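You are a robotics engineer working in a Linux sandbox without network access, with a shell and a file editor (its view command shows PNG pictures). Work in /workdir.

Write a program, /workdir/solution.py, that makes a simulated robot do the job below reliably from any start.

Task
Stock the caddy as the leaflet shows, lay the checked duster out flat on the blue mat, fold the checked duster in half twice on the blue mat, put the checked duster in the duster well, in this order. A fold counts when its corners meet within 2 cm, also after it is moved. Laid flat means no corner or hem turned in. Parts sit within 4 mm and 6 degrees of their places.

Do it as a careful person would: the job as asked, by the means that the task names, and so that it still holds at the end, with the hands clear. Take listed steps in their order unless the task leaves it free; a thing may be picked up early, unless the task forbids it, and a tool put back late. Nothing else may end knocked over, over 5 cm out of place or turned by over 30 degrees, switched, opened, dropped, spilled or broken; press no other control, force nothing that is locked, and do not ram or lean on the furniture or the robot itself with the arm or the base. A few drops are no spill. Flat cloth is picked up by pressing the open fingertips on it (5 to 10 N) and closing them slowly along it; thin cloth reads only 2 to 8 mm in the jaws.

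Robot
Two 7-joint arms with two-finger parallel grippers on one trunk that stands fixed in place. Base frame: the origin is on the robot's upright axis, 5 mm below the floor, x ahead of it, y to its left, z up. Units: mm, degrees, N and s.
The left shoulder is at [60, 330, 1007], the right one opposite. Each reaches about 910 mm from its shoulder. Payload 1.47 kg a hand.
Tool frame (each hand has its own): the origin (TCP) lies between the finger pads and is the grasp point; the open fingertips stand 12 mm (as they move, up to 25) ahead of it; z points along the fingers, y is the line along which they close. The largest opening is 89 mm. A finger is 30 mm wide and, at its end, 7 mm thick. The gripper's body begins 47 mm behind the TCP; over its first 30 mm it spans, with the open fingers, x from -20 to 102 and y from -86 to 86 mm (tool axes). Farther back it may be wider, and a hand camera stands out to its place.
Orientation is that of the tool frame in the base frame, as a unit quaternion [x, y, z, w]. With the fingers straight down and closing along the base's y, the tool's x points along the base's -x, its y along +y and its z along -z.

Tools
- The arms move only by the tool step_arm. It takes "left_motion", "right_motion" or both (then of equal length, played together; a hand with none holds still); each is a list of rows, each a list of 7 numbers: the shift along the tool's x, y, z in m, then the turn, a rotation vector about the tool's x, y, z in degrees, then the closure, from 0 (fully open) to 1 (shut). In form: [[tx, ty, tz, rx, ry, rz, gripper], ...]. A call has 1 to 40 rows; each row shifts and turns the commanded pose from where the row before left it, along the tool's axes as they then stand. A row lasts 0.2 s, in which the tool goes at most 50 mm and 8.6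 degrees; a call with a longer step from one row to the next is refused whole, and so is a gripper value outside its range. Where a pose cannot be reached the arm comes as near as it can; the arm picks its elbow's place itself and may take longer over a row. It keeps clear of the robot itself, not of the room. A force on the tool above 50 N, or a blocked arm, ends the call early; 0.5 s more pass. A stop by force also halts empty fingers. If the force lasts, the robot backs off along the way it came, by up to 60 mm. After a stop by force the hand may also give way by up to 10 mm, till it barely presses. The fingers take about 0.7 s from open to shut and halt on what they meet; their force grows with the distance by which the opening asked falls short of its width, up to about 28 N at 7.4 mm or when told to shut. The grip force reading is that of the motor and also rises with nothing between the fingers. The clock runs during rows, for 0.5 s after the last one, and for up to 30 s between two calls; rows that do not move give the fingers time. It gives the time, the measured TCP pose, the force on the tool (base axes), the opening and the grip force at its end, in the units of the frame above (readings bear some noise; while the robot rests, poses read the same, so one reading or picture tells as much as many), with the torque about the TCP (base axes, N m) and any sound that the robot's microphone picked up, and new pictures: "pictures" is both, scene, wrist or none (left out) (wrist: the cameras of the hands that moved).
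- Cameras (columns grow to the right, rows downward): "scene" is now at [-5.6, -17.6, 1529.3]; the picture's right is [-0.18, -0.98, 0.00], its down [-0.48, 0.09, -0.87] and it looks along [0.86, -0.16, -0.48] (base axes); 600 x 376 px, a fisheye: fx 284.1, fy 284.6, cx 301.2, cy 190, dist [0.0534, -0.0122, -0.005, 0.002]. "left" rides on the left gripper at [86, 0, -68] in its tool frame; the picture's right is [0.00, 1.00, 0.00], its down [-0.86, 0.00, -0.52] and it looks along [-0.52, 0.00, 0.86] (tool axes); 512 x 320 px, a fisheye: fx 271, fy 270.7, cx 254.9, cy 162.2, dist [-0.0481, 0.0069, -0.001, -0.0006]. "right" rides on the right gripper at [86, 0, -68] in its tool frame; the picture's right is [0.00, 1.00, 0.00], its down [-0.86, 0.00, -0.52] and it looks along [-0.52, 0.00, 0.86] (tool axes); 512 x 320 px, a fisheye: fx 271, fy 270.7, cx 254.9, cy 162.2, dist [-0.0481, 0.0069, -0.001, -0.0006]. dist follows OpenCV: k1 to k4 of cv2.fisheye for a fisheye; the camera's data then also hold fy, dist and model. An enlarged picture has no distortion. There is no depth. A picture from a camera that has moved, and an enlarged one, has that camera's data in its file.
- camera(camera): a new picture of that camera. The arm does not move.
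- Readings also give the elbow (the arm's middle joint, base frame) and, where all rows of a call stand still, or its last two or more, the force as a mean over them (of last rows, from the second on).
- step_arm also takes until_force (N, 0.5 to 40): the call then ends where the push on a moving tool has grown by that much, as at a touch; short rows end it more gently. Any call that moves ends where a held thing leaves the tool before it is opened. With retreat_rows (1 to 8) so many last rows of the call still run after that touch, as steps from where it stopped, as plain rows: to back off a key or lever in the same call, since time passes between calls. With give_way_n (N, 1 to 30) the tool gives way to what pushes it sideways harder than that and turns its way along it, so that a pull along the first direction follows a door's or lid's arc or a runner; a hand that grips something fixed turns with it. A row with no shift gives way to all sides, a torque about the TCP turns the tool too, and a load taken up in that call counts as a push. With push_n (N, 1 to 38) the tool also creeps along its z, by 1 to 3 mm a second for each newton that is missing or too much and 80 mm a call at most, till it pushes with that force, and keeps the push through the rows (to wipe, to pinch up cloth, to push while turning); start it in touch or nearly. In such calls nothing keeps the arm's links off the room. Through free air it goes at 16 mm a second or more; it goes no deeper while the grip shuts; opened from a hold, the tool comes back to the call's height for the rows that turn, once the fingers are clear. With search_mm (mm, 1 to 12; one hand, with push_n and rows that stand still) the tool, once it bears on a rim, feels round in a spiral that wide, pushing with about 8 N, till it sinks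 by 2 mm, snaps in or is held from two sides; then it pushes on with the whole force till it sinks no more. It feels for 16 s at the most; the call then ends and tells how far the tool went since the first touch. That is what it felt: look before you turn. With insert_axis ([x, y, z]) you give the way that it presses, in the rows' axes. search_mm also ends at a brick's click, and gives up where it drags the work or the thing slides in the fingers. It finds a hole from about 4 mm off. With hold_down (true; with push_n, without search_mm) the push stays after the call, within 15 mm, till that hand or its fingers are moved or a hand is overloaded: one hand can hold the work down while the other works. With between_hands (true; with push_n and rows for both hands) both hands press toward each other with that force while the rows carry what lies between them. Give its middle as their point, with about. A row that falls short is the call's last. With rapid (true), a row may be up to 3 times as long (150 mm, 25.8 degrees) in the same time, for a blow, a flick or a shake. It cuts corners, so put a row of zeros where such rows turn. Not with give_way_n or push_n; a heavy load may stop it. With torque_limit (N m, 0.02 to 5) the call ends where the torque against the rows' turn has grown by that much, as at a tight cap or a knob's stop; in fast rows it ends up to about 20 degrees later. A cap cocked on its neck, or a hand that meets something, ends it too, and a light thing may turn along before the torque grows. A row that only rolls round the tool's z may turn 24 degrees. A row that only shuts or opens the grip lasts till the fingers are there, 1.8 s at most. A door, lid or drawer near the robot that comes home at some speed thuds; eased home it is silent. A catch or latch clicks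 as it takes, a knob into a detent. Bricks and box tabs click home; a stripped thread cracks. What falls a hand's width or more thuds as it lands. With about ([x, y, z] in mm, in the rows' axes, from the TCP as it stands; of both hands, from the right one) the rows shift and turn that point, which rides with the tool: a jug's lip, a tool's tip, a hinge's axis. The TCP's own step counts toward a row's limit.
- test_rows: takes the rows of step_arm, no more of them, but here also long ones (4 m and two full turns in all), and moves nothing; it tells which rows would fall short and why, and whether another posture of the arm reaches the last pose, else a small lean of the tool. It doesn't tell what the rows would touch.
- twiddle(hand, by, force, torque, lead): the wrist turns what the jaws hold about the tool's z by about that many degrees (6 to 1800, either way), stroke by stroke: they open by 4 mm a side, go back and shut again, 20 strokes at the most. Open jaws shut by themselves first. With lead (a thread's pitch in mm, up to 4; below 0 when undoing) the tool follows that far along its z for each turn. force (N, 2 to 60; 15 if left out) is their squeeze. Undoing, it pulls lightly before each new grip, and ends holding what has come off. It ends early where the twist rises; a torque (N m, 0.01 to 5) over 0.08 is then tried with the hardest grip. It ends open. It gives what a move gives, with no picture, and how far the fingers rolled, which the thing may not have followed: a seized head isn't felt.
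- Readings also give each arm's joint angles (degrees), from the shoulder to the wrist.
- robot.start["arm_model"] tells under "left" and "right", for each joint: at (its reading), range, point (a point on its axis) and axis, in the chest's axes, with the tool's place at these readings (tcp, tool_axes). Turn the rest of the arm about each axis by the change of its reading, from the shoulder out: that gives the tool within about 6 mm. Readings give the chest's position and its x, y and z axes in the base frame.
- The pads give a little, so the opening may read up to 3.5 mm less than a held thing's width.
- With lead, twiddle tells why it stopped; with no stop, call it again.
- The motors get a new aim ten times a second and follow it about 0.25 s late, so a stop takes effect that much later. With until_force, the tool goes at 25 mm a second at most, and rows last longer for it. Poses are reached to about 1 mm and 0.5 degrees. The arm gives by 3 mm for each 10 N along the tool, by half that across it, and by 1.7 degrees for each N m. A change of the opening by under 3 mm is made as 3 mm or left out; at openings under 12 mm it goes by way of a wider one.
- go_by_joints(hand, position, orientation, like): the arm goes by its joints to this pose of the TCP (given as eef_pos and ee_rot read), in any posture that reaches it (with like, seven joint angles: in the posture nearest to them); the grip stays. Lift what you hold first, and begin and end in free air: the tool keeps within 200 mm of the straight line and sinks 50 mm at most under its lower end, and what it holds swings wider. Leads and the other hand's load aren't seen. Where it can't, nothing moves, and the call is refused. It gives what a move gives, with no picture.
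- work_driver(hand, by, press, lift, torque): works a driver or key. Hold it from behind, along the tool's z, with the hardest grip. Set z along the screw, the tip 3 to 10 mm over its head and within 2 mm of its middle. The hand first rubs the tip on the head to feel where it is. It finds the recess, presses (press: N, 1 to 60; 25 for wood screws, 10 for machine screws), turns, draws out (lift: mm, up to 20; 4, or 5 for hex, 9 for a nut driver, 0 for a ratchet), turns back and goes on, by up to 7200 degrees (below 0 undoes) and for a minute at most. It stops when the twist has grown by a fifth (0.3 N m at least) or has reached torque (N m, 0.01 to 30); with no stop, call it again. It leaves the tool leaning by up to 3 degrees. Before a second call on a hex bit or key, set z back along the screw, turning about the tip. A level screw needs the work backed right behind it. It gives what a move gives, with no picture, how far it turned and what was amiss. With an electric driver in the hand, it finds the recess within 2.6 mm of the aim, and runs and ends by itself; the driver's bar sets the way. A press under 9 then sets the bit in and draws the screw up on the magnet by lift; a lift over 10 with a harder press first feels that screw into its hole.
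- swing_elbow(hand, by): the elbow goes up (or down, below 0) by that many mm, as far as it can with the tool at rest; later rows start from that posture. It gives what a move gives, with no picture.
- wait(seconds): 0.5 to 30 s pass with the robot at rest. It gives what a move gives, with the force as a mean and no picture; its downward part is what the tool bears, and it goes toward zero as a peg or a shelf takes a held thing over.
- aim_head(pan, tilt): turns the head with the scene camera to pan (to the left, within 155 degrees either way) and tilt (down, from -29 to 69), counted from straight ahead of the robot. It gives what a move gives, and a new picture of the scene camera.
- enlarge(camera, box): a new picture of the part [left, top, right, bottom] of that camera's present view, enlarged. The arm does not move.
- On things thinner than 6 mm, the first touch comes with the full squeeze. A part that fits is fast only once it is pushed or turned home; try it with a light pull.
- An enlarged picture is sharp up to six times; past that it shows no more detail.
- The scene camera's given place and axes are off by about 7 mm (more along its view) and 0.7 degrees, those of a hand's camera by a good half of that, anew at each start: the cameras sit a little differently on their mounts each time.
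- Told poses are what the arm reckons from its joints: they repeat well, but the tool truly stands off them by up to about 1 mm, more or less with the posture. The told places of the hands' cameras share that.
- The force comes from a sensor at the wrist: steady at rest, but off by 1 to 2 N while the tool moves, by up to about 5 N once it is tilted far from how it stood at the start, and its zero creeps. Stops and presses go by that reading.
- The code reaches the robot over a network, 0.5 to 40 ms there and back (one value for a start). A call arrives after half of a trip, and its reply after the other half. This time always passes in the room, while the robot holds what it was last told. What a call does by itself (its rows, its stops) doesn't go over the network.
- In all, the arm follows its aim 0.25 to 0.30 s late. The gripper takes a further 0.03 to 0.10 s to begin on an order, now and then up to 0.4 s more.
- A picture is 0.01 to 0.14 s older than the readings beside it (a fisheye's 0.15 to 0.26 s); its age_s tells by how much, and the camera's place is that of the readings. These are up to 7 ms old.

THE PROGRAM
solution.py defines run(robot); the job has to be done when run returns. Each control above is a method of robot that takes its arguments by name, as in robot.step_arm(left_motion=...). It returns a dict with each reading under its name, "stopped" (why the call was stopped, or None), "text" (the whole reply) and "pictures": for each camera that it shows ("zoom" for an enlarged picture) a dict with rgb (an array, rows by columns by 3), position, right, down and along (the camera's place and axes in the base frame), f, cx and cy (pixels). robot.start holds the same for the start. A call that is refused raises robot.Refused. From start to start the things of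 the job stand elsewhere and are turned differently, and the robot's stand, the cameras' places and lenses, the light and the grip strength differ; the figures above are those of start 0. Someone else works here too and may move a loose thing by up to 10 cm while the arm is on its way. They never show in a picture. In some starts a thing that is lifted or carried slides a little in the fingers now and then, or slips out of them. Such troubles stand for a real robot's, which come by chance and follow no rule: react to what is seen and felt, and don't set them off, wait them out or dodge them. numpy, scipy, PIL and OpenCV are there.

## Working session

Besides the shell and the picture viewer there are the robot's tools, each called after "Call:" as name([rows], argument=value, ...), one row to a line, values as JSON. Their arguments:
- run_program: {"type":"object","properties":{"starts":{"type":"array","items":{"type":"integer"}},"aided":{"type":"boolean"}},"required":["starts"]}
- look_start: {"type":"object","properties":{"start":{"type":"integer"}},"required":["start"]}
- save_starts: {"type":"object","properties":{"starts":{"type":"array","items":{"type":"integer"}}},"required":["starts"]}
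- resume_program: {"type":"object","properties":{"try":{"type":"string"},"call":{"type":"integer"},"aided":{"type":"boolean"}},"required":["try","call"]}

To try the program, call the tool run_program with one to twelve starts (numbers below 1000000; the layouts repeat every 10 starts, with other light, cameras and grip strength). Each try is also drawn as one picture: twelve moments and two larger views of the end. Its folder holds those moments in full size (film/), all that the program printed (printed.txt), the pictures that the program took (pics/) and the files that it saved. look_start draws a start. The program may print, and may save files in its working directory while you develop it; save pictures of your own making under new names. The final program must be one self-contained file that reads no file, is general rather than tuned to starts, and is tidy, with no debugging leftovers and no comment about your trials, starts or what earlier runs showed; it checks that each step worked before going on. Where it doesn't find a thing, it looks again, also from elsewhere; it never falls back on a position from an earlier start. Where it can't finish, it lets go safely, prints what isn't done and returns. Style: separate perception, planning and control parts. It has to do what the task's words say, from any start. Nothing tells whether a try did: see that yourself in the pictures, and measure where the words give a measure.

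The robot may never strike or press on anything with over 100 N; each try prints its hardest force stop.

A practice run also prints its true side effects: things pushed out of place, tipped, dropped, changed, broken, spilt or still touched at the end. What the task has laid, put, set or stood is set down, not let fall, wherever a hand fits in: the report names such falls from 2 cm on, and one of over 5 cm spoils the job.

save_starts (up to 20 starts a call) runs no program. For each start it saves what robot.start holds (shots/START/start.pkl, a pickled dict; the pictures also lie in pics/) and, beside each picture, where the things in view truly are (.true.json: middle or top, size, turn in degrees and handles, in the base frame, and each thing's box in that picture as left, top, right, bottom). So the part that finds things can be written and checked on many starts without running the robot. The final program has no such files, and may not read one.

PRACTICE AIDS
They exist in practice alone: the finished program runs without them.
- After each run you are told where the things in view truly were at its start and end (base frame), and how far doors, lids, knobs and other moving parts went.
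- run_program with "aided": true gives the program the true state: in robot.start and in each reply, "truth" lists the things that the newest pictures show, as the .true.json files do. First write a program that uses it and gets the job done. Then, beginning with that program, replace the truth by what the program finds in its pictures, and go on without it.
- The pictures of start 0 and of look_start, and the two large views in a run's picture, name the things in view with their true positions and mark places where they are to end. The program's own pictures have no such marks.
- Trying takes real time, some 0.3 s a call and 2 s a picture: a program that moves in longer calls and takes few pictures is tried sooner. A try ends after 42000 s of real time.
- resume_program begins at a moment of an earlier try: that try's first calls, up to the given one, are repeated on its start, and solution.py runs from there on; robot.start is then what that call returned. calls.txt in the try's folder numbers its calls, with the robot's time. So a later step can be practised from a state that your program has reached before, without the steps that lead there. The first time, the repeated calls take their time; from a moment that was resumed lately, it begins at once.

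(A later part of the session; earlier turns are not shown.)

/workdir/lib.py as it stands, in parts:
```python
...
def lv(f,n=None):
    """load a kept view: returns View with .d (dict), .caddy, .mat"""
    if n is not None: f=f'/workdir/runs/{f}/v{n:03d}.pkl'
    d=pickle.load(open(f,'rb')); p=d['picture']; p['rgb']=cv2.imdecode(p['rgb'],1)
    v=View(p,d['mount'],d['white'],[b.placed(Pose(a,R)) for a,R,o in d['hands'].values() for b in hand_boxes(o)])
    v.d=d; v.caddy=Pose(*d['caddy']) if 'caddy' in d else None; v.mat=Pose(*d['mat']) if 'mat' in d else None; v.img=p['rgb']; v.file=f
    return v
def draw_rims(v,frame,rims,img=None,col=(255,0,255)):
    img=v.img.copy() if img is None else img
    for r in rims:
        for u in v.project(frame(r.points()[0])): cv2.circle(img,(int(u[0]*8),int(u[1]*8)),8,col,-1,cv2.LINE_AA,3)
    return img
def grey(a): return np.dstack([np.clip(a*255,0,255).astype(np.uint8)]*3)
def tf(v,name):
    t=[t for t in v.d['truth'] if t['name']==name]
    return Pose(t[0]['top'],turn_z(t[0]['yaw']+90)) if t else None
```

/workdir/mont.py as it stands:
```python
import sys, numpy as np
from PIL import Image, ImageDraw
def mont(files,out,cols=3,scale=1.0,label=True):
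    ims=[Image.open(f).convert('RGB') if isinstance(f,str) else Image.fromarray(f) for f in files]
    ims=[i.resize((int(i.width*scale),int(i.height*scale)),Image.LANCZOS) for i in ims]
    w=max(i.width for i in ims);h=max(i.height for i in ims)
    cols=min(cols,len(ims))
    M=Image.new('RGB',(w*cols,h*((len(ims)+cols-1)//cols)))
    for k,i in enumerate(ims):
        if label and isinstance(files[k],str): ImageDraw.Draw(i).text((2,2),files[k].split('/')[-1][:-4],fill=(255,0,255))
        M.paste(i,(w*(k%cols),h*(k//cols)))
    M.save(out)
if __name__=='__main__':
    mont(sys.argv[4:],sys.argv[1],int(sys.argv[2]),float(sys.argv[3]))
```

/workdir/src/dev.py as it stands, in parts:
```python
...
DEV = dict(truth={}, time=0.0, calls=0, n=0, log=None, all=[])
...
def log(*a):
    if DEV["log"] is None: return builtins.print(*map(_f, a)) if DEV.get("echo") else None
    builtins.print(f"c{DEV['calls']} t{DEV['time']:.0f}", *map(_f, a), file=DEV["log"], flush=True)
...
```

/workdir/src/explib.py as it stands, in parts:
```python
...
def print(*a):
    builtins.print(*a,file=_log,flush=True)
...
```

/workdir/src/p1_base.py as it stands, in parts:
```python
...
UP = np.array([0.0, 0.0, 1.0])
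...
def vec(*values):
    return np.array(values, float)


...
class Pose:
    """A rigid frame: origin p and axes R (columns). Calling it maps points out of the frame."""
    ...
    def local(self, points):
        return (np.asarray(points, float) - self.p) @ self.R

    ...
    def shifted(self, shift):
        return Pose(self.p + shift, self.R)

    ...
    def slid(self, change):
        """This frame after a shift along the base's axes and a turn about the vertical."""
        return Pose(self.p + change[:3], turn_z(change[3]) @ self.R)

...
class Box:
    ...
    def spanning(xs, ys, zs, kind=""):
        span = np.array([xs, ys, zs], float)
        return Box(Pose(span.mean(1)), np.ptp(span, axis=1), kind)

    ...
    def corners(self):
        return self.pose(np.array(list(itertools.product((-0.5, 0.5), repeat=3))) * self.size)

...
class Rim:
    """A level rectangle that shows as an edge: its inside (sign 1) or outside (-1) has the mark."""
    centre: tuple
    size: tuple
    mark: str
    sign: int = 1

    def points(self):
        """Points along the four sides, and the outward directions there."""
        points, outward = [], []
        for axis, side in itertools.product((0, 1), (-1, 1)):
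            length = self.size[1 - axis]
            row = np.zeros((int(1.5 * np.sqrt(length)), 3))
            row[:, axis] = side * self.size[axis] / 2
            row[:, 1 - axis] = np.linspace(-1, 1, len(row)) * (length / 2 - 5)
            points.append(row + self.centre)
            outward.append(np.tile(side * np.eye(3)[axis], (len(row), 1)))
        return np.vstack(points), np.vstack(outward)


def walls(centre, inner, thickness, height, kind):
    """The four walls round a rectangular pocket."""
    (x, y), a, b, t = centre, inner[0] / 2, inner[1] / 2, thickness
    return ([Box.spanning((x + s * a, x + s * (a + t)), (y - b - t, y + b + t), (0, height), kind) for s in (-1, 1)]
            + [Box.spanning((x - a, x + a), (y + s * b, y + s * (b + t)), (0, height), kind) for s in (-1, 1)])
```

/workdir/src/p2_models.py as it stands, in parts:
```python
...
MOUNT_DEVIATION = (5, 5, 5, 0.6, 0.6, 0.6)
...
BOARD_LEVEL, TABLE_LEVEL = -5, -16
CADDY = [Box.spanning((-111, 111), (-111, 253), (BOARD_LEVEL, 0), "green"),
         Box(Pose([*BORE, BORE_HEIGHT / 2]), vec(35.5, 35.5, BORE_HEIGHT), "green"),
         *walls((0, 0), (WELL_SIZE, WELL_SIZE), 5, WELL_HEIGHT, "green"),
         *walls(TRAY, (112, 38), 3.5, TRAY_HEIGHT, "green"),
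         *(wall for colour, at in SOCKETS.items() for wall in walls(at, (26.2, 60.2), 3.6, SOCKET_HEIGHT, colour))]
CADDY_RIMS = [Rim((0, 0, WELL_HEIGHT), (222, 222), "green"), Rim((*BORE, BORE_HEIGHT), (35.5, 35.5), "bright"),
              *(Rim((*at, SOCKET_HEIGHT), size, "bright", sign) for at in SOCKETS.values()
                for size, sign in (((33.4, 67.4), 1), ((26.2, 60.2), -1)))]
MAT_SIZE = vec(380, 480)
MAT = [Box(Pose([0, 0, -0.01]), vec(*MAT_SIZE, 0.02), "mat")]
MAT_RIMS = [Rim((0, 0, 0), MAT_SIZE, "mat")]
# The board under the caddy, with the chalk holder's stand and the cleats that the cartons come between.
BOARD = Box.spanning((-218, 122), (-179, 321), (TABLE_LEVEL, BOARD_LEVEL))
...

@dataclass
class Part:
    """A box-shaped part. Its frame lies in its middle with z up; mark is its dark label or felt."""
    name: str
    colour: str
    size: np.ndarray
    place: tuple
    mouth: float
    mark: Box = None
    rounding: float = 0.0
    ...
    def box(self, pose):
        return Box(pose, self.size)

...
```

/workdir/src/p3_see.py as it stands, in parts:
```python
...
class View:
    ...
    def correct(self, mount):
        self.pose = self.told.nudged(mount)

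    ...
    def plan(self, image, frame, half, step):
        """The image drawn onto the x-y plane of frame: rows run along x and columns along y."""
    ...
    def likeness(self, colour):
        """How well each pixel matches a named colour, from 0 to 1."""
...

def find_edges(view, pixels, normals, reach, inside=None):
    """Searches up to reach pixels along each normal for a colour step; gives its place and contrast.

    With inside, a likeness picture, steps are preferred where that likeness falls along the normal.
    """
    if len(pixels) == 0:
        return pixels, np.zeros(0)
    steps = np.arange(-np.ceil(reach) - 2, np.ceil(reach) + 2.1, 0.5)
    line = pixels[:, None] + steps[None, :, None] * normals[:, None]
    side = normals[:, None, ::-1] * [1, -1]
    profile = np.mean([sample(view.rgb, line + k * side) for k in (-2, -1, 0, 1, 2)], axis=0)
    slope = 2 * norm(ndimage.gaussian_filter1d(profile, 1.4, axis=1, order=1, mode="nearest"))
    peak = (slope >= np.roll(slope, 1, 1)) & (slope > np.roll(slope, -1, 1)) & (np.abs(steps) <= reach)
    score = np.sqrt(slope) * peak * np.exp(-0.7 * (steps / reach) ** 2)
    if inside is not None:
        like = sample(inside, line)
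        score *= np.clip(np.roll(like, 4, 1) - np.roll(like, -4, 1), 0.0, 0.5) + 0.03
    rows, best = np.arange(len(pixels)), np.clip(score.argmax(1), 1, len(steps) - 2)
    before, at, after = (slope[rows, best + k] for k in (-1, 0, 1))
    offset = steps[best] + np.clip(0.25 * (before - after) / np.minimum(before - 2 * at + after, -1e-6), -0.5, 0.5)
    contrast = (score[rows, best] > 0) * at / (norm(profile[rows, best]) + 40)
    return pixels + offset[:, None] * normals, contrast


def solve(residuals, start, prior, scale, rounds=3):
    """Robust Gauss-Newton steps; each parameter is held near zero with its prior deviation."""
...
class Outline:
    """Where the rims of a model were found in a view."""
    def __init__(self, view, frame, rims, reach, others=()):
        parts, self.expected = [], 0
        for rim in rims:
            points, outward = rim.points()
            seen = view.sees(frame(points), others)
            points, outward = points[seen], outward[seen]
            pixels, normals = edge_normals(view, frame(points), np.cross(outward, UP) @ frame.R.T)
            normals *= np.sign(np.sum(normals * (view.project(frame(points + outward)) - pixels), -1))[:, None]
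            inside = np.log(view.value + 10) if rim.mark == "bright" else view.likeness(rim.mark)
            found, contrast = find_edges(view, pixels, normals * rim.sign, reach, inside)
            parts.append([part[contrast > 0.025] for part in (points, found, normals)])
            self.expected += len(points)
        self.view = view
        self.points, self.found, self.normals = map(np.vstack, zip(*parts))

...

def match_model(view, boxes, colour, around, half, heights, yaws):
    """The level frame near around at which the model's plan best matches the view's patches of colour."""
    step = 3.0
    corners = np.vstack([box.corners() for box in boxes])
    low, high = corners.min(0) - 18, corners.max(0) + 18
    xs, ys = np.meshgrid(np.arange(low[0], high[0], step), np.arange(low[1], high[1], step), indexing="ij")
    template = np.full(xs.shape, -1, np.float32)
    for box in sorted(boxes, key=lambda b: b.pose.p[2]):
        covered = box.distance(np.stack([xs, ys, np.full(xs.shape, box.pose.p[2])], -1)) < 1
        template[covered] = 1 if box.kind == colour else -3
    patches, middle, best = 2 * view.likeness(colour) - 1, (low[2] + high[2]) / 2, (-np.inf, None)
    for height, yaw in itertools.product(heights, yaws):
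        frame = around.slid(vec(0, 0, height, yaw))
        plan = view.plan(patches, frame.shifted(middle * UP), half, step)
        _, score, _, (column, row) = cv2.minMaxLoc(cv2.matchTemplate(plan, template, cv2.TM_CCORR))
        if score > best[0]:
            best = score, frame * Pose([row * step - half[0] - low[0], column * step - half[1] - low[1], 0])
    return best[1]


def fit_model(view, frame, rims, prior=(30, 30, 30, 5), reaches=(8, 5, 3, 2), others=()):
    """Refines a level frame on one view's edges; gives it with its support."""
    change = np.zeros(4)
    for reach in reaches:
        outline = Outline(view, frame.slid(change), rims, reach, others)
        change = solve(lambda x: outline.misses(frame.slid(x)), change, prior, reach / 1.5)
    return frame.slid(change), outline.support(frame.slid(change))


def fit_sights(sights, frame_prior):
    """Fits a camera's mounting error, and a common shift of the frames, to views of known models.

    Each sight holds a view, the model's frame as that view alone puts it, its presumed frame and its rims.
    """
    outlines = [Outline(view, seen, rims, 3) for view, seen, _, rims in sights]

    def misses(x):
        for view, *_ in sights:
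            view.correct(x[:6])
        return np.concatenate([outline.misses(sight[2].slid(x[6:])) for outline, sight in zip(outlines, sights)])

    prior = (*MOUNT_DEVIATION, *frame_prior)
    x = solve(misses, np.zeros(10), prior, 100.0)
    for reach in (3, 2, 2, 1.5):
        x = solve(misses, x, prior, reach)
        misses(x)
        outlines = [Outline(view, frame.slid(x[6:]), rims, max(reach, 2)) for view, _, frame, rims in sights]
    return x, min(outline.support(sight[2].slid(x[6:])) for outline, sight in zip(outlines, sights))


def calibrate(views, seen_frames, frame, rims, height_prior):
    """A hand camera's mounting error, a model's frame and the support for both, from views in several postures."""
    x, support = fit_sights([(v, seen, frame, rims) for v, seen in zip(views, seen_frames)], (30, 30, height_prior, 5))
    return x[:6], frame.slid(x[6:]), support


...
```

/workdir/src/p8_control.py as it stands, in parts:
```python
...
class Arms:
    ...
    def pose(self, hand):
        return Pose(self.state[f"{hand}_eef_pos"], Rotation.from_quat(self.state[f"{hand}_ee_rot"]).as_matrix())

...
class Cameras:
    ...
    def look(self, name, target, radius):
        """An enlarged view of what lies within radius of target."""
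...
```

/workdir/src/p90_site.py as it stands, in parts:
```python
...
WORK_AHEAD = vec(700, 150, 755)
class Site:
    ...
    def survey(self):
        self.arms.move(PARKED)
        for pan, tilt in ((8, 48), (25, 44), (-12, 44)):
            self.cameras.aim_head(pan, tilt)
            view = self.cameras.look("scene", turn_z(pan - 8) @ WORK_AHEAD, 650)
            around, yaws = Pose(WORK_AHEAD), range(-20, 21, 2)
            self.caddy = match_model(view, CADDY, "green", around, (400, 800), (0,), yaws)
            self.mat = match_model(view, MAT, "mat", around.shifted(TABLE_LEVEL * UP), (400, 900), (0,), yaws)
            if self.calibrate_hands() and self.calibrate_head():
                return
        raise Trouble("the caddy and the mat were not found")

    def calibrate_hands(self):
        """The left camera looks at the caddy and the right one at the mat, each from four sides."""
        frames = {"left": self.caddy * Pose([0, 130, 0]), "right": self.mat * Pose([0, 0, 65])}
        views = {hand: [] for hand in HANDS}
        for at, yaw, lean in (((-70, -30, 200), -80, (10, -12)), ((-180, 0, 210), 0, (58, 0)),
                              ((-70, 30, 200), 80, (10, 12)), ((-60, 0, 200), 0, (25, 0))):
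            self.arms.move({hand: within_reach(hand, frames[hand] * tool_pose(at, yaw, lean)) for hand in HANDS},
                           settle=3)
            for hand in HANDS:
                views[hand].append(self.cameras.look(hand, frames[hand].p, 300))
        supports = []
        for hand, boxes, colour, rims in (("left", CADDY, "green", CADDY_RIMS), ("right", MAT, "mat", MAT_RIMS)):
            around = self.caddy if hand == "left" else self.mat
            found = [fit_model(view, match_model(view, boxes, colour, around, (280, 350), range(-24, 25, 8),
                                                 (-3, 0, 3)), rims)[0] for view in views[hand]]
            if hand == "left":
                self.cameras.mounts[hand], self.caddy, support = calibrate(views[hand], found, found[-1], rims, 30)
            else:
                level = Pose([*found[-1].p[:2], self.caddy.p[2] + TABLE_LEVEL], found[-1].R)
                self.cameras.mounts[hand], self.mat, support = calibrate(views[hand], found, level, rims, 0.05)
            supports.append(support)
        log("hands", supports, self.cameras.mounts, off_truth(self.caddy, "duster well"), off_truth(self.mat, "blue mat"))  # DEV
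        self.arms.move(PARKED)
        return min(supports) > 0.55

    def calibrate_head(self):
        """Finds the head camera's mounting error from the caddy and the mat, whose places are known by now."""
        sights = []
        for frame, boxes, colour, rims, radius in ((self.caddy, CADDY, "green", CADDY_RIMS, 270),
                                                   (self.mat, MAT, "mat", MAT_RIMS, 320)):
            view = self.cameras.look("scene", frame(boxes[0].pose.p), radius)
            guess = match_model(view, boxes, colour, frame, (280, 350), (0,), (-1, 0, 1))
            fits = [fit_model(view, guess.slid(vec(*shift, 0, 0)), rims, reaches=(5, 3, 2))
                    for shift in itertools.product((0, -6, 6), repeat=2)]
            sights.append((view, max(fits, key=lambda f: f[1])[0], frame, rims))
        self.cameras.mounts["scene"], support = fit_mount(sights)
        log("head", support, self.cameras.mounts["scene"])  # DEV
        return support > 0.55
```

View /workdir/tmp/a.png

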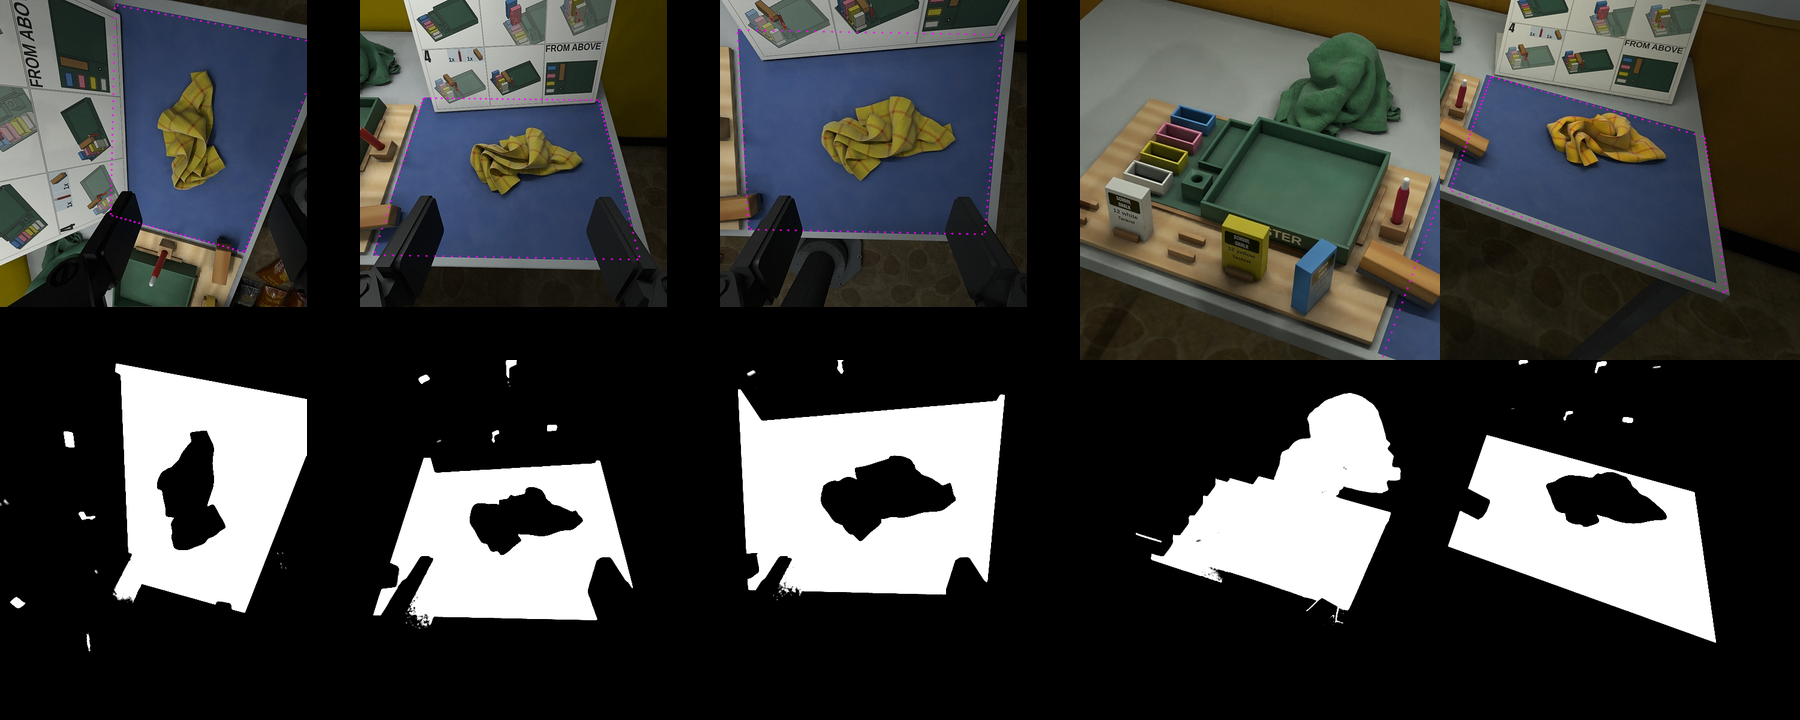

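```bash
cd /workdir && python3 - <<'EOF'
p='/workdir/src/p3_see.py'; s=open(p).read()
i=s.index('def match_model('); j=s.index('def fit_model(')
s=s[:i]+'''def model_template(boxes, weights, ray, step):
    """How the boxes look along ray, drawn onto their frame's x-y plane with a layer for each weighted colour."""
    shadows = [(box.corners() - np.outer(box.corners()[:, 2], ray / ray[2]))[:, :2] for box in boxes]
    low, high = np.vstack(shadows).min(0) - 18, np.vstack(shadows).max(0) + 18
    owner = np.full(((high - low) / step).astype(int), -1, np.int16)
    for k in sorted(range(len(boxes)), key=lambda k: (boxes[k].pose.p[2] > 0, -boxes[k].pose.p @ ray)):
        cv2.fillConvexPoly(owner, cv2.convexHull((16 * (shadows[k] - low)[:, ::-1] / step).astype(np.int32)), k, shift=4)
    kinds = np.array([box.kind for box in boxes] + ["ground"])[owner]
    layers = [np.where(kinds == colour, weight, -weight) * (kinds != "") for colour, weight in weights.items()]
    return np.dstack(layers).astype(np.float32), low


def match_model(view, boxes, weights, around, half, heights, yaws):
    """The level frame near around at which the model best matches the view's patches of colour."""
    step, best = 3.0, (-np.inf, None)
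    template, low = model_template(boxes, weights, -around.local(view.pose.p), step)
    patches = np.dstack([2 * view.likeness(colour) - 1 for colour in weights])
    for height, yaw in itertools.product(heights, yaws):
        frame = around.slid(vec(0, 0, height, yaw))
        scores = cv2.matchTemplate(view.plan(patches, frame, half, step), template, cv2.TM_CCORR)
        _, score, _, (column, row) = cv2.minMaxLoc(scores)
        if score > best[0]:
            best = score, frame * Pose([row * step - half[0] - low[0], column * step - half[1] - low[1], 0])
    return best[1]


'''+s[j:]
s=s.replace('''def fit_sights(''','''def locate_model(view, model, around, heights, yaws):
    """A model's frame as one view puts it: matched by colour, then fitted to the edges from several starts."""
    guess = match_model(view, model.boxes, model.weights, around, (290, 360), heights, yaws)
    fits = []
    for shift in itertools.product((0, -5, 5), repeat=2):
        fits.append(fit_model(view, guess.slid(vec(*shift, 0, 0)), model.rims, (5, 3, 2) if any(shift) else (8, 5, 3, 2)))
        if fits[-1][1] > 0.85:
            break
    return max(fits, key=lambda fit: fit[1])


def fit_sights(''')
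s=s.replace("def fit_model(view, frame, rims, prior=(30, 30, 30, 5), reaches=(8, 5, 3, 2), others=()):","def fit_model(view, frame, rims, reaches, prior=(30, 30, 30, 5), others=()):")
s=s.replace("def match_model(view, boxes, weights, around","def match_model(view, model, around").replace("model_template(boxes, weights, -around","model_template(model.boxes, model.weights, -around").replace("- 1 for colour in weights])","- 1 for colour in model.weights])").replace("match_model(view, model.boxes, model.weights, around","match_model(view, model, around")
open(p,'w').write(s)

p='/workdir/src/p1_base.py'; s=open(p).read()
s=s.replace('''    sign: int = 1

    def points(self):
        """Points along the four sides, and the outward directions there."""
        points, outward = [], []
        for axis, side in itertools.product((0, 1), (-1, 1)):''','''    sign: int = 1
    sides: tuple = ((0, -1), (1, -1), (1, 1), (0, 1))

    def points(self):
        """Points along the sides, and the outward directions there."""
        points, outward = [], []
        for axis, side in self.sides:''')
s=s.replace('''def walls(''','''@dataclass
class Model:
    """A thing that lies level: its boxes, how much each of their colours tells, and its rims."""
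    boxes: list
    weights: dict
    rims: list


def walls(''')
open(p,'w').write(s)

p='/workdir/src/p2_models.py'; s=open(p).read()
s=s.replace('''MAT = [Box(Pose([0, 0, -0.01]), vec(*MAT_SIZE, 0.02), "mat")]
MAT_RIMS = [Rim((0, 0, 0), MAT_SIZE, "mat")]
''','''CADDY_MODEL = Model(CADDY, {"green": 1, "blue": 4, "pink": 4, "yellow": 4}, CADDY_RIMS)
# The mat's far end is left out, because the leaflet may stand on it.
MAT_MODEL = Model([Box.spanning((-190, 100), (-240, 240), (-0.1, 0), "mat"), Box.spanning((100, 125), (-260, 260), (-0.1, 0))],
                  {"mat": 1}, [Rim((0, 0, 0), MAT_SIZE, "mat", sides=Rim.sides[:3])])
''')
open(p,'w').write(s)

p='/workdir/src/p90_site.py'; s=open(p).read()
s=s.replace('match_model(view, CADDY, "green", around,','match_model(view, CADDY_MODEL, around,').replace('match_model(view, MAT, "mat", around.','match_model(view, MAT_MODEL, around.')
i=s.index('        supports = []'); j=s.index('        log("hands"')
s=s[:i]+'''        supports = self.fit_hands(views)
'''+s[j:]
i=s.index('    def calibrate_head')
s=s[:i]+'''    def fit_hands(self, views):
        mounts = self.cameras.mounts
        mounts["left"], self.caddy, first = calibrate(views["left"], CADDY_MODEL, self.caddy, 24)
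        level = Pose([*self.mat.p[:2], self.caddy.p[2] + TABLE_LEVEL], self.mat.R)
        mounts["right"], self.mat, second = calibrate(views["right"], MAT_MODEL, level, 0)
        return first, second

    def calibrate_head(self):
        """Finds the head camera's mounting error from the caddy and the mat, whose places are known by now."""
        views = [self.cameras.look("scene", self.caddy([0, 70, 0]), 270), self.cameras.look("scene", self.mat.p, 320)]
        self.cameras.mounts["scene"], support = fit_mount(views, (CADDY_MODEL, MAT_MODEL), (self.caddy, self.mat))
        log("head", support, self.cameras.mounts["scene"])  # DEV
        return support > 0.55
'''
open(p,'w').write(s)

p='/workdir/src/p3_see.py'; s=open(p).read()
i=s.index('def calibrate(')
s=s[:i]+'''def calibrate(views, model, around, height_range):
    """A hand camera's mounting error, a model's frame and the support for both, from views in several postures."""
    heights = range(-height_range, height_range + 1, 8)
    fits = [locate_model(view, model, around, heights, (-3, 0, 3)) for view in views]
    best, top = max(fits, key=lambda fit: fit[1])
    frame = best if height_range else Pose([*best.p[:2], around.p[2]], best.R)
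    sights = [(view, seen, frame, model.rims) for view, (seen, support) in zip(views, fits) if support > 0.65 * top]
    x, support = fit_sights(sights, (30, 30, height_range + 0.05, 5))
    log("   fits", [f[1] for f in fits])  # DEV
    return x[:6], frame.slid(x[6:]), support * (len(sights) >= 3)


def fit_mount(views, models, frames):
    """A camera's mounting error and its support, from views of models at known frames."""
    sights = [(view, locate_model(view, model, frame, (-12, 0, 12), (-1, 0, 1))[0], frame, model.rims)
              for view, model, frame in zip(views, models, frames)]
    x, support = fit_sights(sights, (0.01,) * 4)
    return x[:6], support
'''
s=s.replace('''    layers = [np.where''','''    layers = [np.where''')
open(p,'w').write(s)
EOF
cat > tmp/c.py <<'EOF'
import sys; sys.path.insert(0,'/workdir')
from lib import *
import os
R={}
for s in map(int,sys.argv[1:]):
    r=f'010_start{s}'; t=time.time(); V=[lv(r,n) for n in range(1,10)]
    for v in V: v.correct(np.zeros(6))
    a=Pose(WORK_AHEAD)
    c=match_model(V[0],CADDY_MODEL,a,(400,800),(0,),range(-20,21,2)); m=match_model(V[0],MAT_MODEL,a.shifted(TABLE_LEVEL*UP),(400,900),(0,),range(-20,21,2))
    T=tf(V[0],'duster well'); M=tf(V[0],'blue mat')
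    print(s,c.p-T.p,round(c.yaw-T.yaw),m.p-M.p,round(m.yaw-M.yaw),round(time.time()-t,1))
    ml,c,s1=calibrate(V[1::2],CADDY_MODEL,c,24); mr,m,s2=calibrate(V[2::2],MAT_MODEL,Pose([*m.p[:2],c.p[2]-16],m.R),0)
    log(s1,s2,ml,mr,c.p-T.p,c.yaw-T.yaw,m.p-M.p,m.yaw-c.yaw,time.time()-t)
    R[s]=(ml,mr,c.p,c.R,m.p,m.R)
    H=[lv(r,n) for n in ((19,20) if s==14 else (10,11))]
    if s!=10:
        for v in H: v.correct(np.zeros(6))
        log(fit_mount(H,(CADDY_MODEL,MAT_MODEL),(c,m)),time.time()-t)
pickle.dump(R,open('tmp/cal10.pkl','wb'))
EOF
python3 tmp/c.py 10 11 12 13 14 15 16 17 18 19
```

```text
10 [29.63  3.08 -6.  ] 5 [12.67 -9.99 -6.  ] 1 0.5
   fits [0.49 0.97 0.98 0.64]
   fits [0.99 0.64 0.96 0.39]
0.00 0.00 [ 5.98 -0.19 -2.29  0.17 -0.12 -0.51] [-0.27 -2.11 11.    0.13 -0.07 -0.2 ] [ 4.2  -3.94 -8.34] 0.43 [ 0.86 -0.79 -8.34] -0.44 2.25
11 [ -6.5  -10.67   7.  ] 1 [48.   -8.34  7.  ] -1 0.5
   fits [0.79 0.99 0.64 0.86]
   fits [0.96 0.59 0.96 0.60]
0.99 0.00 [ 1.87 -2.4  -5.68  0.25 -0.14 -0.51] [1.96 3.31 7.62 0.38 0.07 0.26] [ 0.35 -0.71 -1.45] -0.03 [ 0.39 -1.63 -1.45] -0.45 2.31
[[ 1.94  0.31  1.5   0.47 -0.47 -0.17] 0.92] 2.56
12 [37.95 13.31 -7.  ] 4 [17.42  2.36 -7.  ] 0 0.4
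   fits [0.33 0.73 0.97 0.32]
   fits [0.94 0.93 0.96 0.95]
0.00 0.74 [-4.97 -1.81  1.87 -0.15  0.13 -0.6 ] [ 3.09  1.76 -4.69 -0.09  0.18 -0.06] [-3.92  3.3   6.41] 0.02 [-0.95 -0.15  6.4 ] -0.39 2.38
[[-10.37   3.65 -14.57   0.01   0.55  -0.21] 0.77] 2.64
13 [21.51 19.72 -6.  ] 4 [-2.19 13.41 -6.  ] 0 0.4
   fits [0.27 0.89 0.72 0.40]
   fits [0.97 0.65 0.97 0.57]
0.00 0.97 [-3.02  5.21  1.29  0.3  -0.33 -0.87] [ 0.13  0.9  -9.14 -0.07 -0.21  0.47] [-1.13  1.28 -1.58] 0.41 [-0.5   0.33 -1.58] -0.88 2.43
[[13.14  6.29 -0.01  0.5  -0.11 -0.58] 0.63] 2.69
14 [36.56 11.18 -8.  ] 6 [17.09  6.02 -8.  ] 0 0.4
   fits [0.51 0.94 0.46 0.35]
   fits [0.61 0.56 0.96 0.89]
0.00 0.00 [ 0.05 -0.02  0.   -0.09 -0.32  0.16] [-2.3  -5.02  6.61  0.33  0.34 -0.3 ] [ 1.98 -1.84 -3.26] 0.12 [ 1.86  1.39 -3.26] 0.20 2.38
[[  2.63   4.35 -12.14  -0.02   0.22   0.46] 0.68] 2.65
15 [22.43  6.35  0.  ] 3 [ 1.46 -3.56  0.  ] -1 0.5
   fits [0.44 0.99 1.00 0.48]
   fits [1.00 0.99 0.99 0.99]
0.00 1.00 [-2.56  0.21  0.93  0.28 -0.09 -0.83] [ 2.59  2.47 -6.05 -0.14  0.02  0.07] [ 0.99 -0.61 -1.26] -0.25 [-1.52 -0.97 -1.26] 0.06 2.12
[[ 2.48  4.35  3.68  0.28 -0.14 -0.08] 0.93] 2.39
16 [53.69  8.6   6.  ] 4 [121.87   2.38   6.  ] 0 0.5
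   fits [0.74 0.76 0.99 0.69]
   fits [0.56 0.63 0.57 0.58]
0.99 0.51 [-2.38  5.42  1.85  0.19  0.41 -0.69] [ 0.75  2.06  0.5  -0.09  0.2  -0.13] [-0.1  -0.17 -0.52] 0.13 [95.74  2.78 -0.52] -0.23 2.72
[[ 5.28 11.64 -6.46 -0.81 -0.38  0.  ] 0.50] 2.99
17 [23.11  2.55  7.  ] 4 [ 4.94 -2.93  7.  ] 0 0.4
   fits [0.79 0.99 0.86 0.40]
   fits [0.92 0.64 0.94 0.46]
1.00 0.15 [ 0.44  5.47  8.94  0.04  0.22 -0.28] [ 3.51 -1.72 -4.98 -0.03 -1.18  3.07] [-1.05 -0.05 -0.05] 0.28 [-0.43 -1.79 -0.05] -3.13 2.27
[[ 1.66  9.56 -2.2   0.1  -0.29 -0.29] 0.16] 2.59
18 [-10.17  11.93  -5.  ] 0 [-7.91 12.02 -5.  ] 0 0.5
   fits [0.36 0.96 1.00 0.42]
   fits [0.93 0.61 0.98 0.94]
0.00 0.95 [ 1.66  3.23 -0.65  0.16  0.26 -0.5 ] [-4.5  -4.85 -5.2   0.54  0.16 -0.21] [ 1.78 -0.16 -3.11] -0.18 [ 1.01  0.55 -3.1 ] 0.06 2.20
[[  2.15  -2.7  -11.07   0.59   0.56  -0.2 ] 0.98] 2.48
19 [22.7  24.12  4.  ] 6 [ 4.22 12.82  4.  ] 2 0.5
   fits [0.38 0.98 1.00 0.42]
   fits [0.88 0.95 0.92 0.94]
0.00 0.90 [-3.71 -2.06  1.4  -0.1  -0.09 -0.15] [ 3.04  4.48  3.83 -0.48 -0.27  0.01] [-1.68  2.84  3.11] 0.58 [ 0.19 -0.54  3.09] -0.20 2.13
[[ 0.24 -1.34 -2.48 -0.23  0.61  0.55] 0.70] 2.40
```

```bash
cd /workdir && python3 - <<'EOF'
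p='/workdir/src/p3_see.py'; s=open(p).read()
s=s.replace('''    layers = [np.where(kinds == colour, weight, -weight) * (kinds != "") for colour, weight in weights.items()]
    return np.dstack(layers).astype(np.float32), low''','''    layers = np.dstack([(kinds == colour) * np.float32(weight) for colour, weight in weights.items()])
    return (layers - ndimage.gaussian_filter(layers, (3, 3, 0))) * (kinds != "")[..., None], low''')
s=s.replace("drawn onto their frame's x-y plane with a layer for each weighted colour.","drawn onto their frame's x-y plane: the borders of each weighted colour.")
open(p,'w').write(s)
p='/workdir/src/p2_models.py'; s=open(p).read()
s=s.replace('{"green": 1, "blue": 4, "pink": 4, "yellow": 4}','{"green": 1, "blue": 2, "pink": 2, "yellow": 2}')
open(p,'w').write(s)
EOF
python3 tmp/c.py 10 11 12 13 14 15 16 17 18 19
```

```text
10 [ 9.99  2.93 -6.  ] 1 [12.56 -6.99 -6.  ] 1 0.5
   fits [0.94 0.97 0.49 0.81]
   fits [0.99 0.96 0.96 0.95]
0.96 0.95 [  2.62  -0.33 -11.41   0.22  -0.11  -0.28] [-0.58  0.42  3.11  0.11 -0.02 -0.25] [-0.15 -0.5   0.04] 0.22 [-0.15 -0.81  0.04] -0.17 2.22
11 [-14.86  -8.06   7.  ] -1 [-8.69 -2.38  7.  ] -1 0.5
   fits [1.00 0.99 0.66 0.99]
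   fits [0.96 0.93 0.96 0.92]
0.99 0.95 [ 1.87 -2.4  -5.68  0.25 -0.14 -0.51] [ 1.3   3.02  7.73  0.35  0.21 -0.25] [ 0.35 -0.71 -1.45] -0.03 [ 0.59 -1.32 -1.44] 0.08 1.98
[[ 4.32 -0.53  1.63  0.42 -0.6  -0.18] 0.96] 2.25
12 [20.85 11.39 -7.  ] 0 [17.42  2.36 -7.  ] 0 0.5
   fits [0.99 0.99 0.97 0.84]
   fits [0.94 0.95 0.96 0.95]
0.99 0.94 [-1.15 -1.96 10.8  -0.14  0.06 -0.56] [2.67 0.56 2.84 0.04 0.23 0.05] [ 0.28  0.24 -1.22] 0.00 [ 0.51 -0.14 -1.21] -0.48 1.94
[[-6.09  9.27 -4.76  0.15  0.48 -0.03] 0.94] 2.21
13 [ 2.35 19.44 -6.  ] 0 [ 0.81 13.51 -6.  ] 0 0.4
   fits [0.99 0.98 1.00 0.66]
   fits [0.97 0.97 0.95 0.92]
0.97 0.51 [-2.09  0.21  0.05 -0.18 -0.18 -0.23] [ 4.12 -5.32 -3.34 -0.2  -0.31  2.73] [-0.7  -0.53 -0.78] -0.25 [ 6.93 -0.92 -0.78] -2.25 1.91
[[ 9.72  0.69 -1.12  0.24  0.16 -0.31] 0.23] 2.17
14 [17.64 10.88 -8.  ] 2 [17.09  9.02 -8.  ] 0 0.5
   fits [0.98 0.98 0.65 0.82]
   fits [0.96 0.96 0.96 0.89]
0.64 0.94 [ 0.1   2.64 -2.32  0.06 -0.86 -0.11] [-2.5  -3.67  4.62  0.45  0.32 -0.32] [-0.71  2.45 -1.21] 0.47 [ 1.42  1.83 -1.21] -0.10 2.31
[[ -1.82   1.86 -17.38  -0.12   0.19   0.2 ] 0.94] 2.59
15 [3.57 5.43 0.  ] -1 [ 1.46 -3.56  0.  ] -1 0.5
   fits [0.99 0.99 0.71 0.71]
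   fits [1.00 0.99 0.99 0.96]
0.99 1.00 [-2.77  0.17  0.7   0.28 -0.07 -0.7 ] [ 2.62  2.49 -6.46 -0.15  0.02  0.07] [ 0.58 -0.5  -0.83] -0.36 [-1.63 -0.98 -0.83] 0.17 2.25
[[ 2.12  3.11  3.    0.22 -0.12 -0.06] 0.91] 2.51
16 [40.99  7.85  6.  ] 2 [31.92 -0.76  6.  ] 0 0.4
   fits [0.99 0.96 0.99 0.84]
   fits [0.98 1.00 1.00 1.00]
0.99 1.00 [-2.38  5.42  1.85  0.19  0.41 -0.69] [ 0.69  2.28  0.45 -0.08  0.19 -0.18] [-0.1  -0.17 -0.52] 0.13 [ 1.04 -0.3  -0.51] -0.20 1.90
[[ 4.03 13.22 -6.24 -0.74 -0.32  0.07] 0.99] 2.17
17 [8.25 3.27 7.  ] 0 [4.73 0.06 7.  ] 0 0.4
   fits [1.00 0.99 1.00 0.82]
   fits [0.92 0.93 0.94 0.93]
0.99 0.94 [ 0.75  5.47  9.34  0.04  0.18 -0.32] [-2.84 -1.37 -4.49  0.03 -0.04  0.04] [-0.82  0.02 -0.32] 0.32 [-0.36 -0.42 -0.32] 0.00 1.90
[[ 2.47 10.39 -0.55  0.15 -0.35 -0.31] 0.92] 2.17
18 [-13.17  11.93  -5.  ] 0 [-7.91 12.02 -5.  ] 0 0.4
   fits [0.99 0.96 0.80 0.68]
   fits [0.93 0.93 0.98 0.94]
0.97 0.95 [ 0.88  3.15 -1.66  0.17  0.34 -0.17] [-4.11 -4.12 -6.31  0.57  0.1   0.08] [ 0.67  0.06 -1.91] -0.48 [ 0.87  0.32 -1.9 ] 0.06 2.26
[[ -0.5   -4.53 -12.34   0.53   0.69  -0.14] 0.98] 2.53
19 [ 5.92 23.43  4.  ] 2 [ 7.21 13.13  4.  ] 2 0.4
   fits [1.00 0.99 0.78 0.99]
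   fits [0.88 0.95 0.92 0.60]
0.99 0.88 [-3.17 -1.64  5.4  -0.06  0.06 -0.18] [ 2.2   4.92  7.15 -0.34 -0.16  0.13] [ 0.15  1.24 -0.36] 0.63 [ 0.91 -0.57 -0.35] -0.36 2.06
[[ 2.83  2.18  2.67 -0.13  0.55  0.62] 0.82] 2.33
```

```bash
cd /workdir && python3 - <<'EOF'
p='/workdir/src/p3_see.py'; s=open(p).read()
i=s.index('def fit_sights(')
s=s[:i]+'''def fit_sights(views, models, seen_frames, frames, frame_prior):
    """Fits a camera's mounting error and a common shift of the frames; gives both, and their support.

    Each view shows a model that is presumed at its frame, and that this view alone puts at its seen frame.
    """
    def misses(x, outlines):
        for view in views:
            view.correct(x[:6])
        return np.concatenate([o.misses(frame.slid(x[6:])) for o, frame in zip(outlines, frames) if o])

    alone = [Outline(view, seen, model.rims, 2) for view, seen, model in zip(views, seen_frames, models)]
    prior, results = (*MOUNT_DEVIATION, *frame_prior), []
    for doubted in (None, *alone):
        x, outlines = np.zeros(10), [None if outline is doubted else outline for outline in alone]
        for scale in (100, 8, 3):
            x = solve(lambda y: misses(y, outlines), x, prior, scale)
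        for reach in (4, 3, 2, 2):
            misses(x, outlines)
            outlines = [Outline(v, frame.slid(x[6:]), m.rims, reach) for v, frame, m in zip(views, frames, models)]
            x = solve(lambda y: misses(y, outlines), x, prior, reach - 0.5)
        misses(x, outlines)
        results.append((x[:6], x[6:], min(o.support(frame.slid(x[6:])) for o, frame in zip(outlines, frames))))
        if results[-1][2] > 0.85:
            break
    return max(results, key=lambda result: result[2])


def calibrate(views, model, around, height_range):
    """A hand camera's mounting error, a model's frame and the support for both, from views in several postures."""
    fits = [locate_model(view, model, around, range(-height_range, height_range + 1, 8), (-2, 0, 2)) for view in views]
    best = max(fits, key=lambda fit: fit[1])[0]
    frame = best if height_range else Pose([*best.p[:2], around.p[2]], best.R)
    mount, change, support = fit_sights(views, [model] * len(views), [seen for seen, _ in fits], [frame] * len(views),
                                        (30, 30, height_range + 0.05, 5))
    return mount, frame.slid(change), support


def fit_mount(views, models, frames):
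    """A camera's mounting error and its support, from views of models at known frames."""
    seen = [locate_model(*sight, (-12, 0, 12), (-1, 0, 1))[0] for sight in zip(views, models, frames)]
    mount, _, support = fit_sights(views, models, seen, frames, (0.01,) * 4)
    return mount, support
'''
open(p,'w').write(s)
EOF
python3 tmp/c.py 10 11 12 13 14 15 16 17 18 19 | grep -v '^1[0-9] '
```

```text
0.96 0.95 [  2.74  -0.47 -11.36   0.17  -0.13  -0.29] [-0.59  0.41  3.2   0.11 -0.02 -0.25] [-0.23 -0.47 -0.05] 0.22 [-0.12 -0.81 -0.04] -0.18 2.31
0.99 0.95 [ 1.87 -2.4  -5.68  0.25 -0.15 -0.51] [ 1.3   3.02  7.73  0.35  0.21 -0.25] [ 0.35 -0.71 -1.45] -0.03 [ 0.59 -1.32 -1.45] 0.08 2.00
[[ 4.32 -0.51  1.63  0.42 -0.6  -0.18] 0.96] 2.28
0.99 0.94 [-1.15 -1.96 10.8  -0.14  0.06 -0.56] [2.68 0.56 2.84 0.04 0.23 0.05] [ 0.28  0.24 -1.22] 0.00 [ 0.51 -0.14 -1.21] -0.48 1.96
[[-6.1   9.28 -4.76  0.15  0.48 -0.03] 0.94] 2.24
0.97 0.58 [-2.09  0.21  0.05 -0.18 -0.18 -0.23] [ 1.76 -3.46  1.24 -0.58 -0.79  5.64] [-0.7  -0.53 -0.78] -0.25 [ 3.45  5.31 -0.77] -5.09 2.17
[[-12.4   -3.19  -2.79   1.89   1.09   4.34] 0.30] 2.63
0.98 0.94 [-0.69  1.08 -3.34 -0.13 -0.64 -0.11] [-2.48 -3.65  3.91  0.43  0.32 -0.33] [-0.39  1.32 -0.48] 0.47 [ 1.21  1.83 -0.48] -0.09 2.24
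[[ -0.96   2.68 -16.87  -0.06   0.2    0.23] 0.94] 2.52
0.99 1.00 [-2.77  0.17  0.69  0.28 -0.07 -0.7 ] [ 2.62  2.49 -6.46 -0.15  0.02  0.07] [ 0.58 -0.5  -0.83] -0.36 [-1.63 -0.98 -0.83] 0.17 2.30
[[ 2.13  3.1   3.    0.22 -0.12 -0.06] 0.91] 2.58
0.99 1.00 [-2.38  5.41  1.85  0.19  0.41 -0.69] [ 0.69  2.28  0.45 -0.08  0.19 -0.18] [-0.11 -0.17 -0.52] 0.13 [ 1.04 -0.3  -0.51] -0.20 2.30
[[ 4.03 13.22 -6.24 -0.74 -0.32  0.07] 0.99] 2.57
0.99 0.94 [ 0.75  5.48  9.34  0.04  0.18 -0.32] [-2.84 -1.36 -4.49  0.03 -0.04  0.04] [-0.82  0.02 -0.32] 0.32 [-0.36 -0.41 -0.32] 0.00 1.62
[[ 2.54 10.31 -0.58  0.14 -0.36 -0.31] 0.92] 1.89
0.97 0.95 [ 0.88  3.15 -1.66  0.17  0.34 -0.17] [-4.11 -4.12 -6.31  0.57  0.1   0.08] [ 0.67  0.06 -1.91] -0.48 [ 0.87  0.32 -1.9 ] 0.06 2.22
[[ -0.49  -4.53 -12.34   0.53   0.69  -0.14] 0.98] 2.50
0.99 0.88 [-3.17 -1.61  5.4  -0.06  0.06 -0.17] [ 2.26  4.13  7.24 -0.43 -0.17  0.11] [ 0.14  1.23 -0.35] 0.63 [ 1.01 -0.57 -0.34] -0.35 1.94
[[ 2.92  1.99  2.7  -0.14  0.54  0.61] 0.82] 2.35
```

```bash
cd /workdir && python3 -c "
from lib import *
r='010_start13';V=[lv(r,n) for n in range(1,10)]
M=tf(V[0],'blue mat'); ims=[]
for v in V[2::2]:
    v.correct(np.zeros(6)); f,s=locate_model(v,MAT_MODEL,M.shifted([1,13,0]),(0,),(-2,0,2)); print(f.p-M.p,f.yaw-M.yaw,s); ims.append(draw_rims(v,f,MAT_MODEL.rims))
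mont(ims,'tmp/a.png',4,.7)
"
```

```text
[ -0.59   1.84 -10.62] 0.0019263070361241752 0.9714285714285714
[4.8  7.5  4.28] -0.03923464952103872 0.9210526315789473
[ 6.03 -5.36  2.41] 0.046911748239136575 0.9493670886075949
[ 6.92 -8.84  3.33] -0.013328378027031018 0.974025974025974
```

```bash
cd /workdir && python3 -c "
from lib import *
r='010_start13';V=[lv(r,n) for n in range(1,10)]
for v in V: v.correct(np.zeros(6))
M=tf(V[0],'blue mat'); ims=[]
a=Pose(WORK_AHEAD); m=match_model(V[0],MAT_MODEL,a.shifted(TABLE_LEVEL*UP),(400,900),(0,),range(-20,21,2)); m.p[2]=M.p[2]-.78
for v in V[2::2]:
    f,s=locate_model(v,MAT_MODEL,m,(0,),(-2,0,2)); print(f.p-M.p,f.yaw-M.yaw,s); ims.append(draw_rims(v,f,MAT_MODEL.rims))
mont(ims,'tmp/a.png',4,.7)
"
```

```text
[ -0.59   1.84 -10.62] 0.002195395392631916 0.9714285714285714
[ 5.35 -9.38  5.65] -0.056114636040124344 0.9726027397260274
[ 6.03 -5.36  2.41] 0.046955599994259245 0.9493670886075949
[5.97 8.21 2.48] -0.020653353915572215 0.922077922077922
```

```bash
cd /workdir && python3 -c "
from lib import *
r='010_start13';V=[lv(r,n) for n in range(1,10)]
mont([v.img for v in V[2::2]]+[grey(v.likeness('mat')) for v in V[2::2]],'tmp/a.png',4,.6); print(V[2].d['white'])
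"
```

```text
[0.98 1.02 1.  ]
```

View /workdir/tmp/a.png

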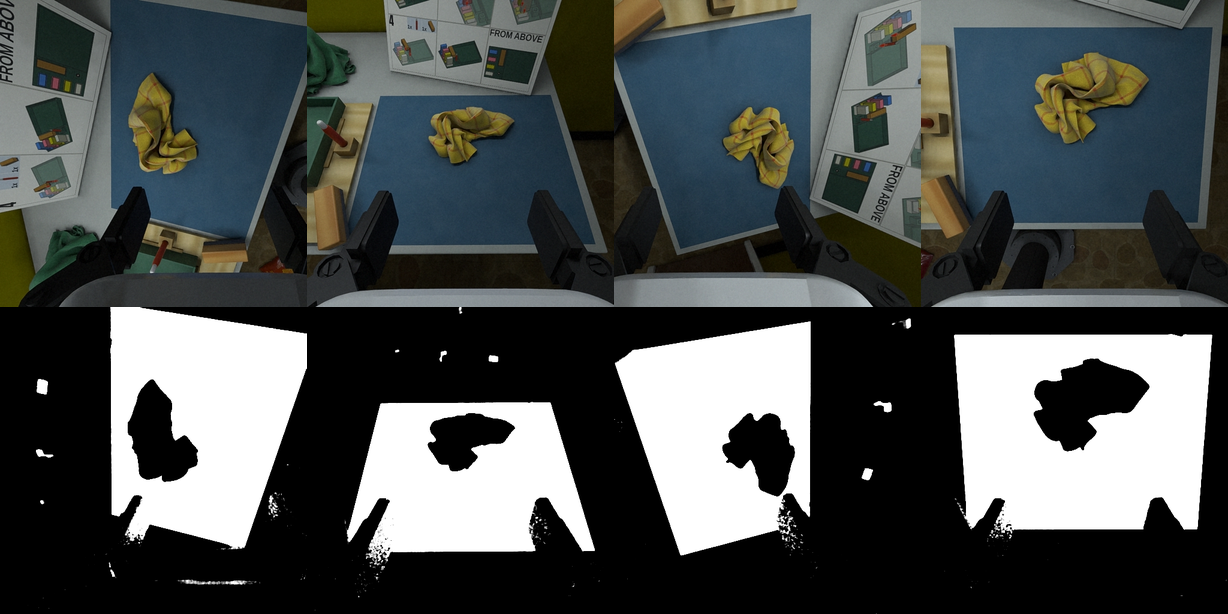

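```bash
cd /workdir && python3 - <<'EOF'
p='/workdir/src/p3_see.py'; s=open(p).read()
s=s.replace("def find_edges(view, pixels, normals, reach, inside=None):","def find_edges(view, pixels, normals, reach, inside=None, leeway=0.0):")
s=s.replace("steps are preferred where that likeness falls along the normal.","steps count by how far that likeness falls along the normal, plus leeway.")
s=s.replace("0.0, 0.5) + 0.03","0.0, 0.5) + leeway")
s=s.replace("find_edges(view, pixels, normals * rim.sign, reach, inside)","find_edges(view, pixels, normals * rim.sign, reach, inside, rim.leeway)")
open(p,'w').write(s)
p='/workdir/src/p1_base.py'; s=open(p).read()
s=s.replace('''    sign: int = 1
    sides''','''    sign: int = 1
    leeway: float = 0.03
    sides''')
open(p,'w').write(s)
p='/workdir/src/p2_models.py'; s=open(p).read()
s=s.replace('"mat", sides=Rim','"mat", leeway=0, sides=Rim')
open(p,'w').write(s)
EOF
python3 tmp/c.py 10 13 19 | grep -v '^1[0-9] '; ls runs/005_start4 runs/004_start4; python3 mont.py tmp/a.png 6 .5 runs/007_start*/pics/013_zoom.png runs/007_start*/pics/021_zoom.png;  tail -42 runs/007_start0/solution.py
```

```text
0.96 0.95 [  2.74  -0.47 -11.36   0.17  -0.13  -0.29] [-0.59  0.41  3.2   0.11 -0.02 -0.25] [-0.23 -0.47 -0.05] 0.22 [-0.12 -0.81 -0.04] -0.18 2.53
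0.97 0.97 [-2.09  0.21  0.05 -0.18 -0.18 -0.23] [-0.23  0.64 -9.63 -0.11 -0.13  0.15] [-0.7  -0.53 -0.78] -0.25 [-0.45  0.49 -0.78] 0.10 2.18
[[11.61  2.14  1.44  0.32  0.03 -0.28] 0.93] 2.49
0.99 0.88 [-3.17 -1.61  5.4  -0.06  0.06 -0.17] [ 2.23  4.16  7.25 -0.42 -0.17  0.11] [ 0.14  1.23 -0.35] 0.63 [ 1.01 -0.57 -0.34] -0.36 2.10
[[ 2.87  2.    2.7  -0.14  0.54  0.61] 0.79] 2.56
runs/004_start4:
calls.txt
film
film.png
pics
printed.txt
solution.py

runs/005_start4:
calls.txt
film
film.png
log.txt
pics
printed.txt
solution.py
        if np.hypot(r-247*s-76*co,d[2]+247*co-76*s)<lim: break
    return [a*d[0]/r,a*d[1]/r]
def pinch2(c,h,push=6,n=6):
    g0=c.g[h]
    rows=[[0,0,0,0,0,0,g0]]*3+[[0.0002*(-1)**i,0,0,0,0,0,float(g0+(1-g0)*(i+1)/n)] for i in range(n)]+[[0,0,0,0,0,0,1.0]]*2
    c.last=c.r.step_arm(**{h+'_motion':rows},push_n=push); c.g[h]=1.0
    c.say(h); c.p[h]=np.array(c.last[h+'_eef_pos'])
def grab(c,p,yaw,z,op=30):
    h='right'
    c.g[h]=1-op/89
    o=[yaw,*lean(h,[p[0],p[1],z+60])]
    ax=orient(o).apply([0,0,1])
    q=np.array([p[0],p[1],z])-25*ax
    c.move(right=(q+[0,0,70],o))
    c.move(right=(q+[0,0,8],o))
    c.move(right=(q+[0,0,-10],o),step=2,until_force=3,pictures='wrist')
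    pinch2(c,h)
    c.move(right=(q+[0,0,70],o),step=20,pictures='wrist')
def lay(c,m,yaw,H,sgn):
    a=m+[-20,-170*sgn,H]
    c.move(right=(a,[yaw,*lean('right',a)]),step=35)
    corners(c.zoom('scene',c.pic,a-[0,0,220],85))
    b=m+[-20,190*sgn,35]
    mid=m+[-20,80*sgn,170]
    c.move(right=(mid,[yaw,*lean('right',mid)]),step=30)
    c.move(right=(b,[yaw,*lean('right',b)]),step=30)
    c.grip('right',50)
    c.move(right=(b+[0,20*sgn,100],None))
    c.move(right=(m+[-70,0,280],[0,25,0]))
    return corners(c.r.enlarge(camera='right',box=[96,0,416,320]))
def run(robot):
    c=Ctl(robot); t0=time.time()
    c.move(left=([400,400,1080],[0,0,0]),right=([450,-400,1080],[0,0,0]))
    r=robot.aim_head(pan=-10,tilt=40)
    c.pic=r['pictures']['scene']
    m=np.array(thing(r,'blue mat')[0]['top'])
    K=corners(r)
    ctr=np.array(thing(r,'checked duster')[0]['centre'])
    d=(ctr-K[1])[:2]; d/=np.linalg.norm(d)
    grab(c,K[1][:2]+d*5,90,m[2],30)
    K=lay(c,m,0,470,1)
    print('real',time.time()-t0)
```

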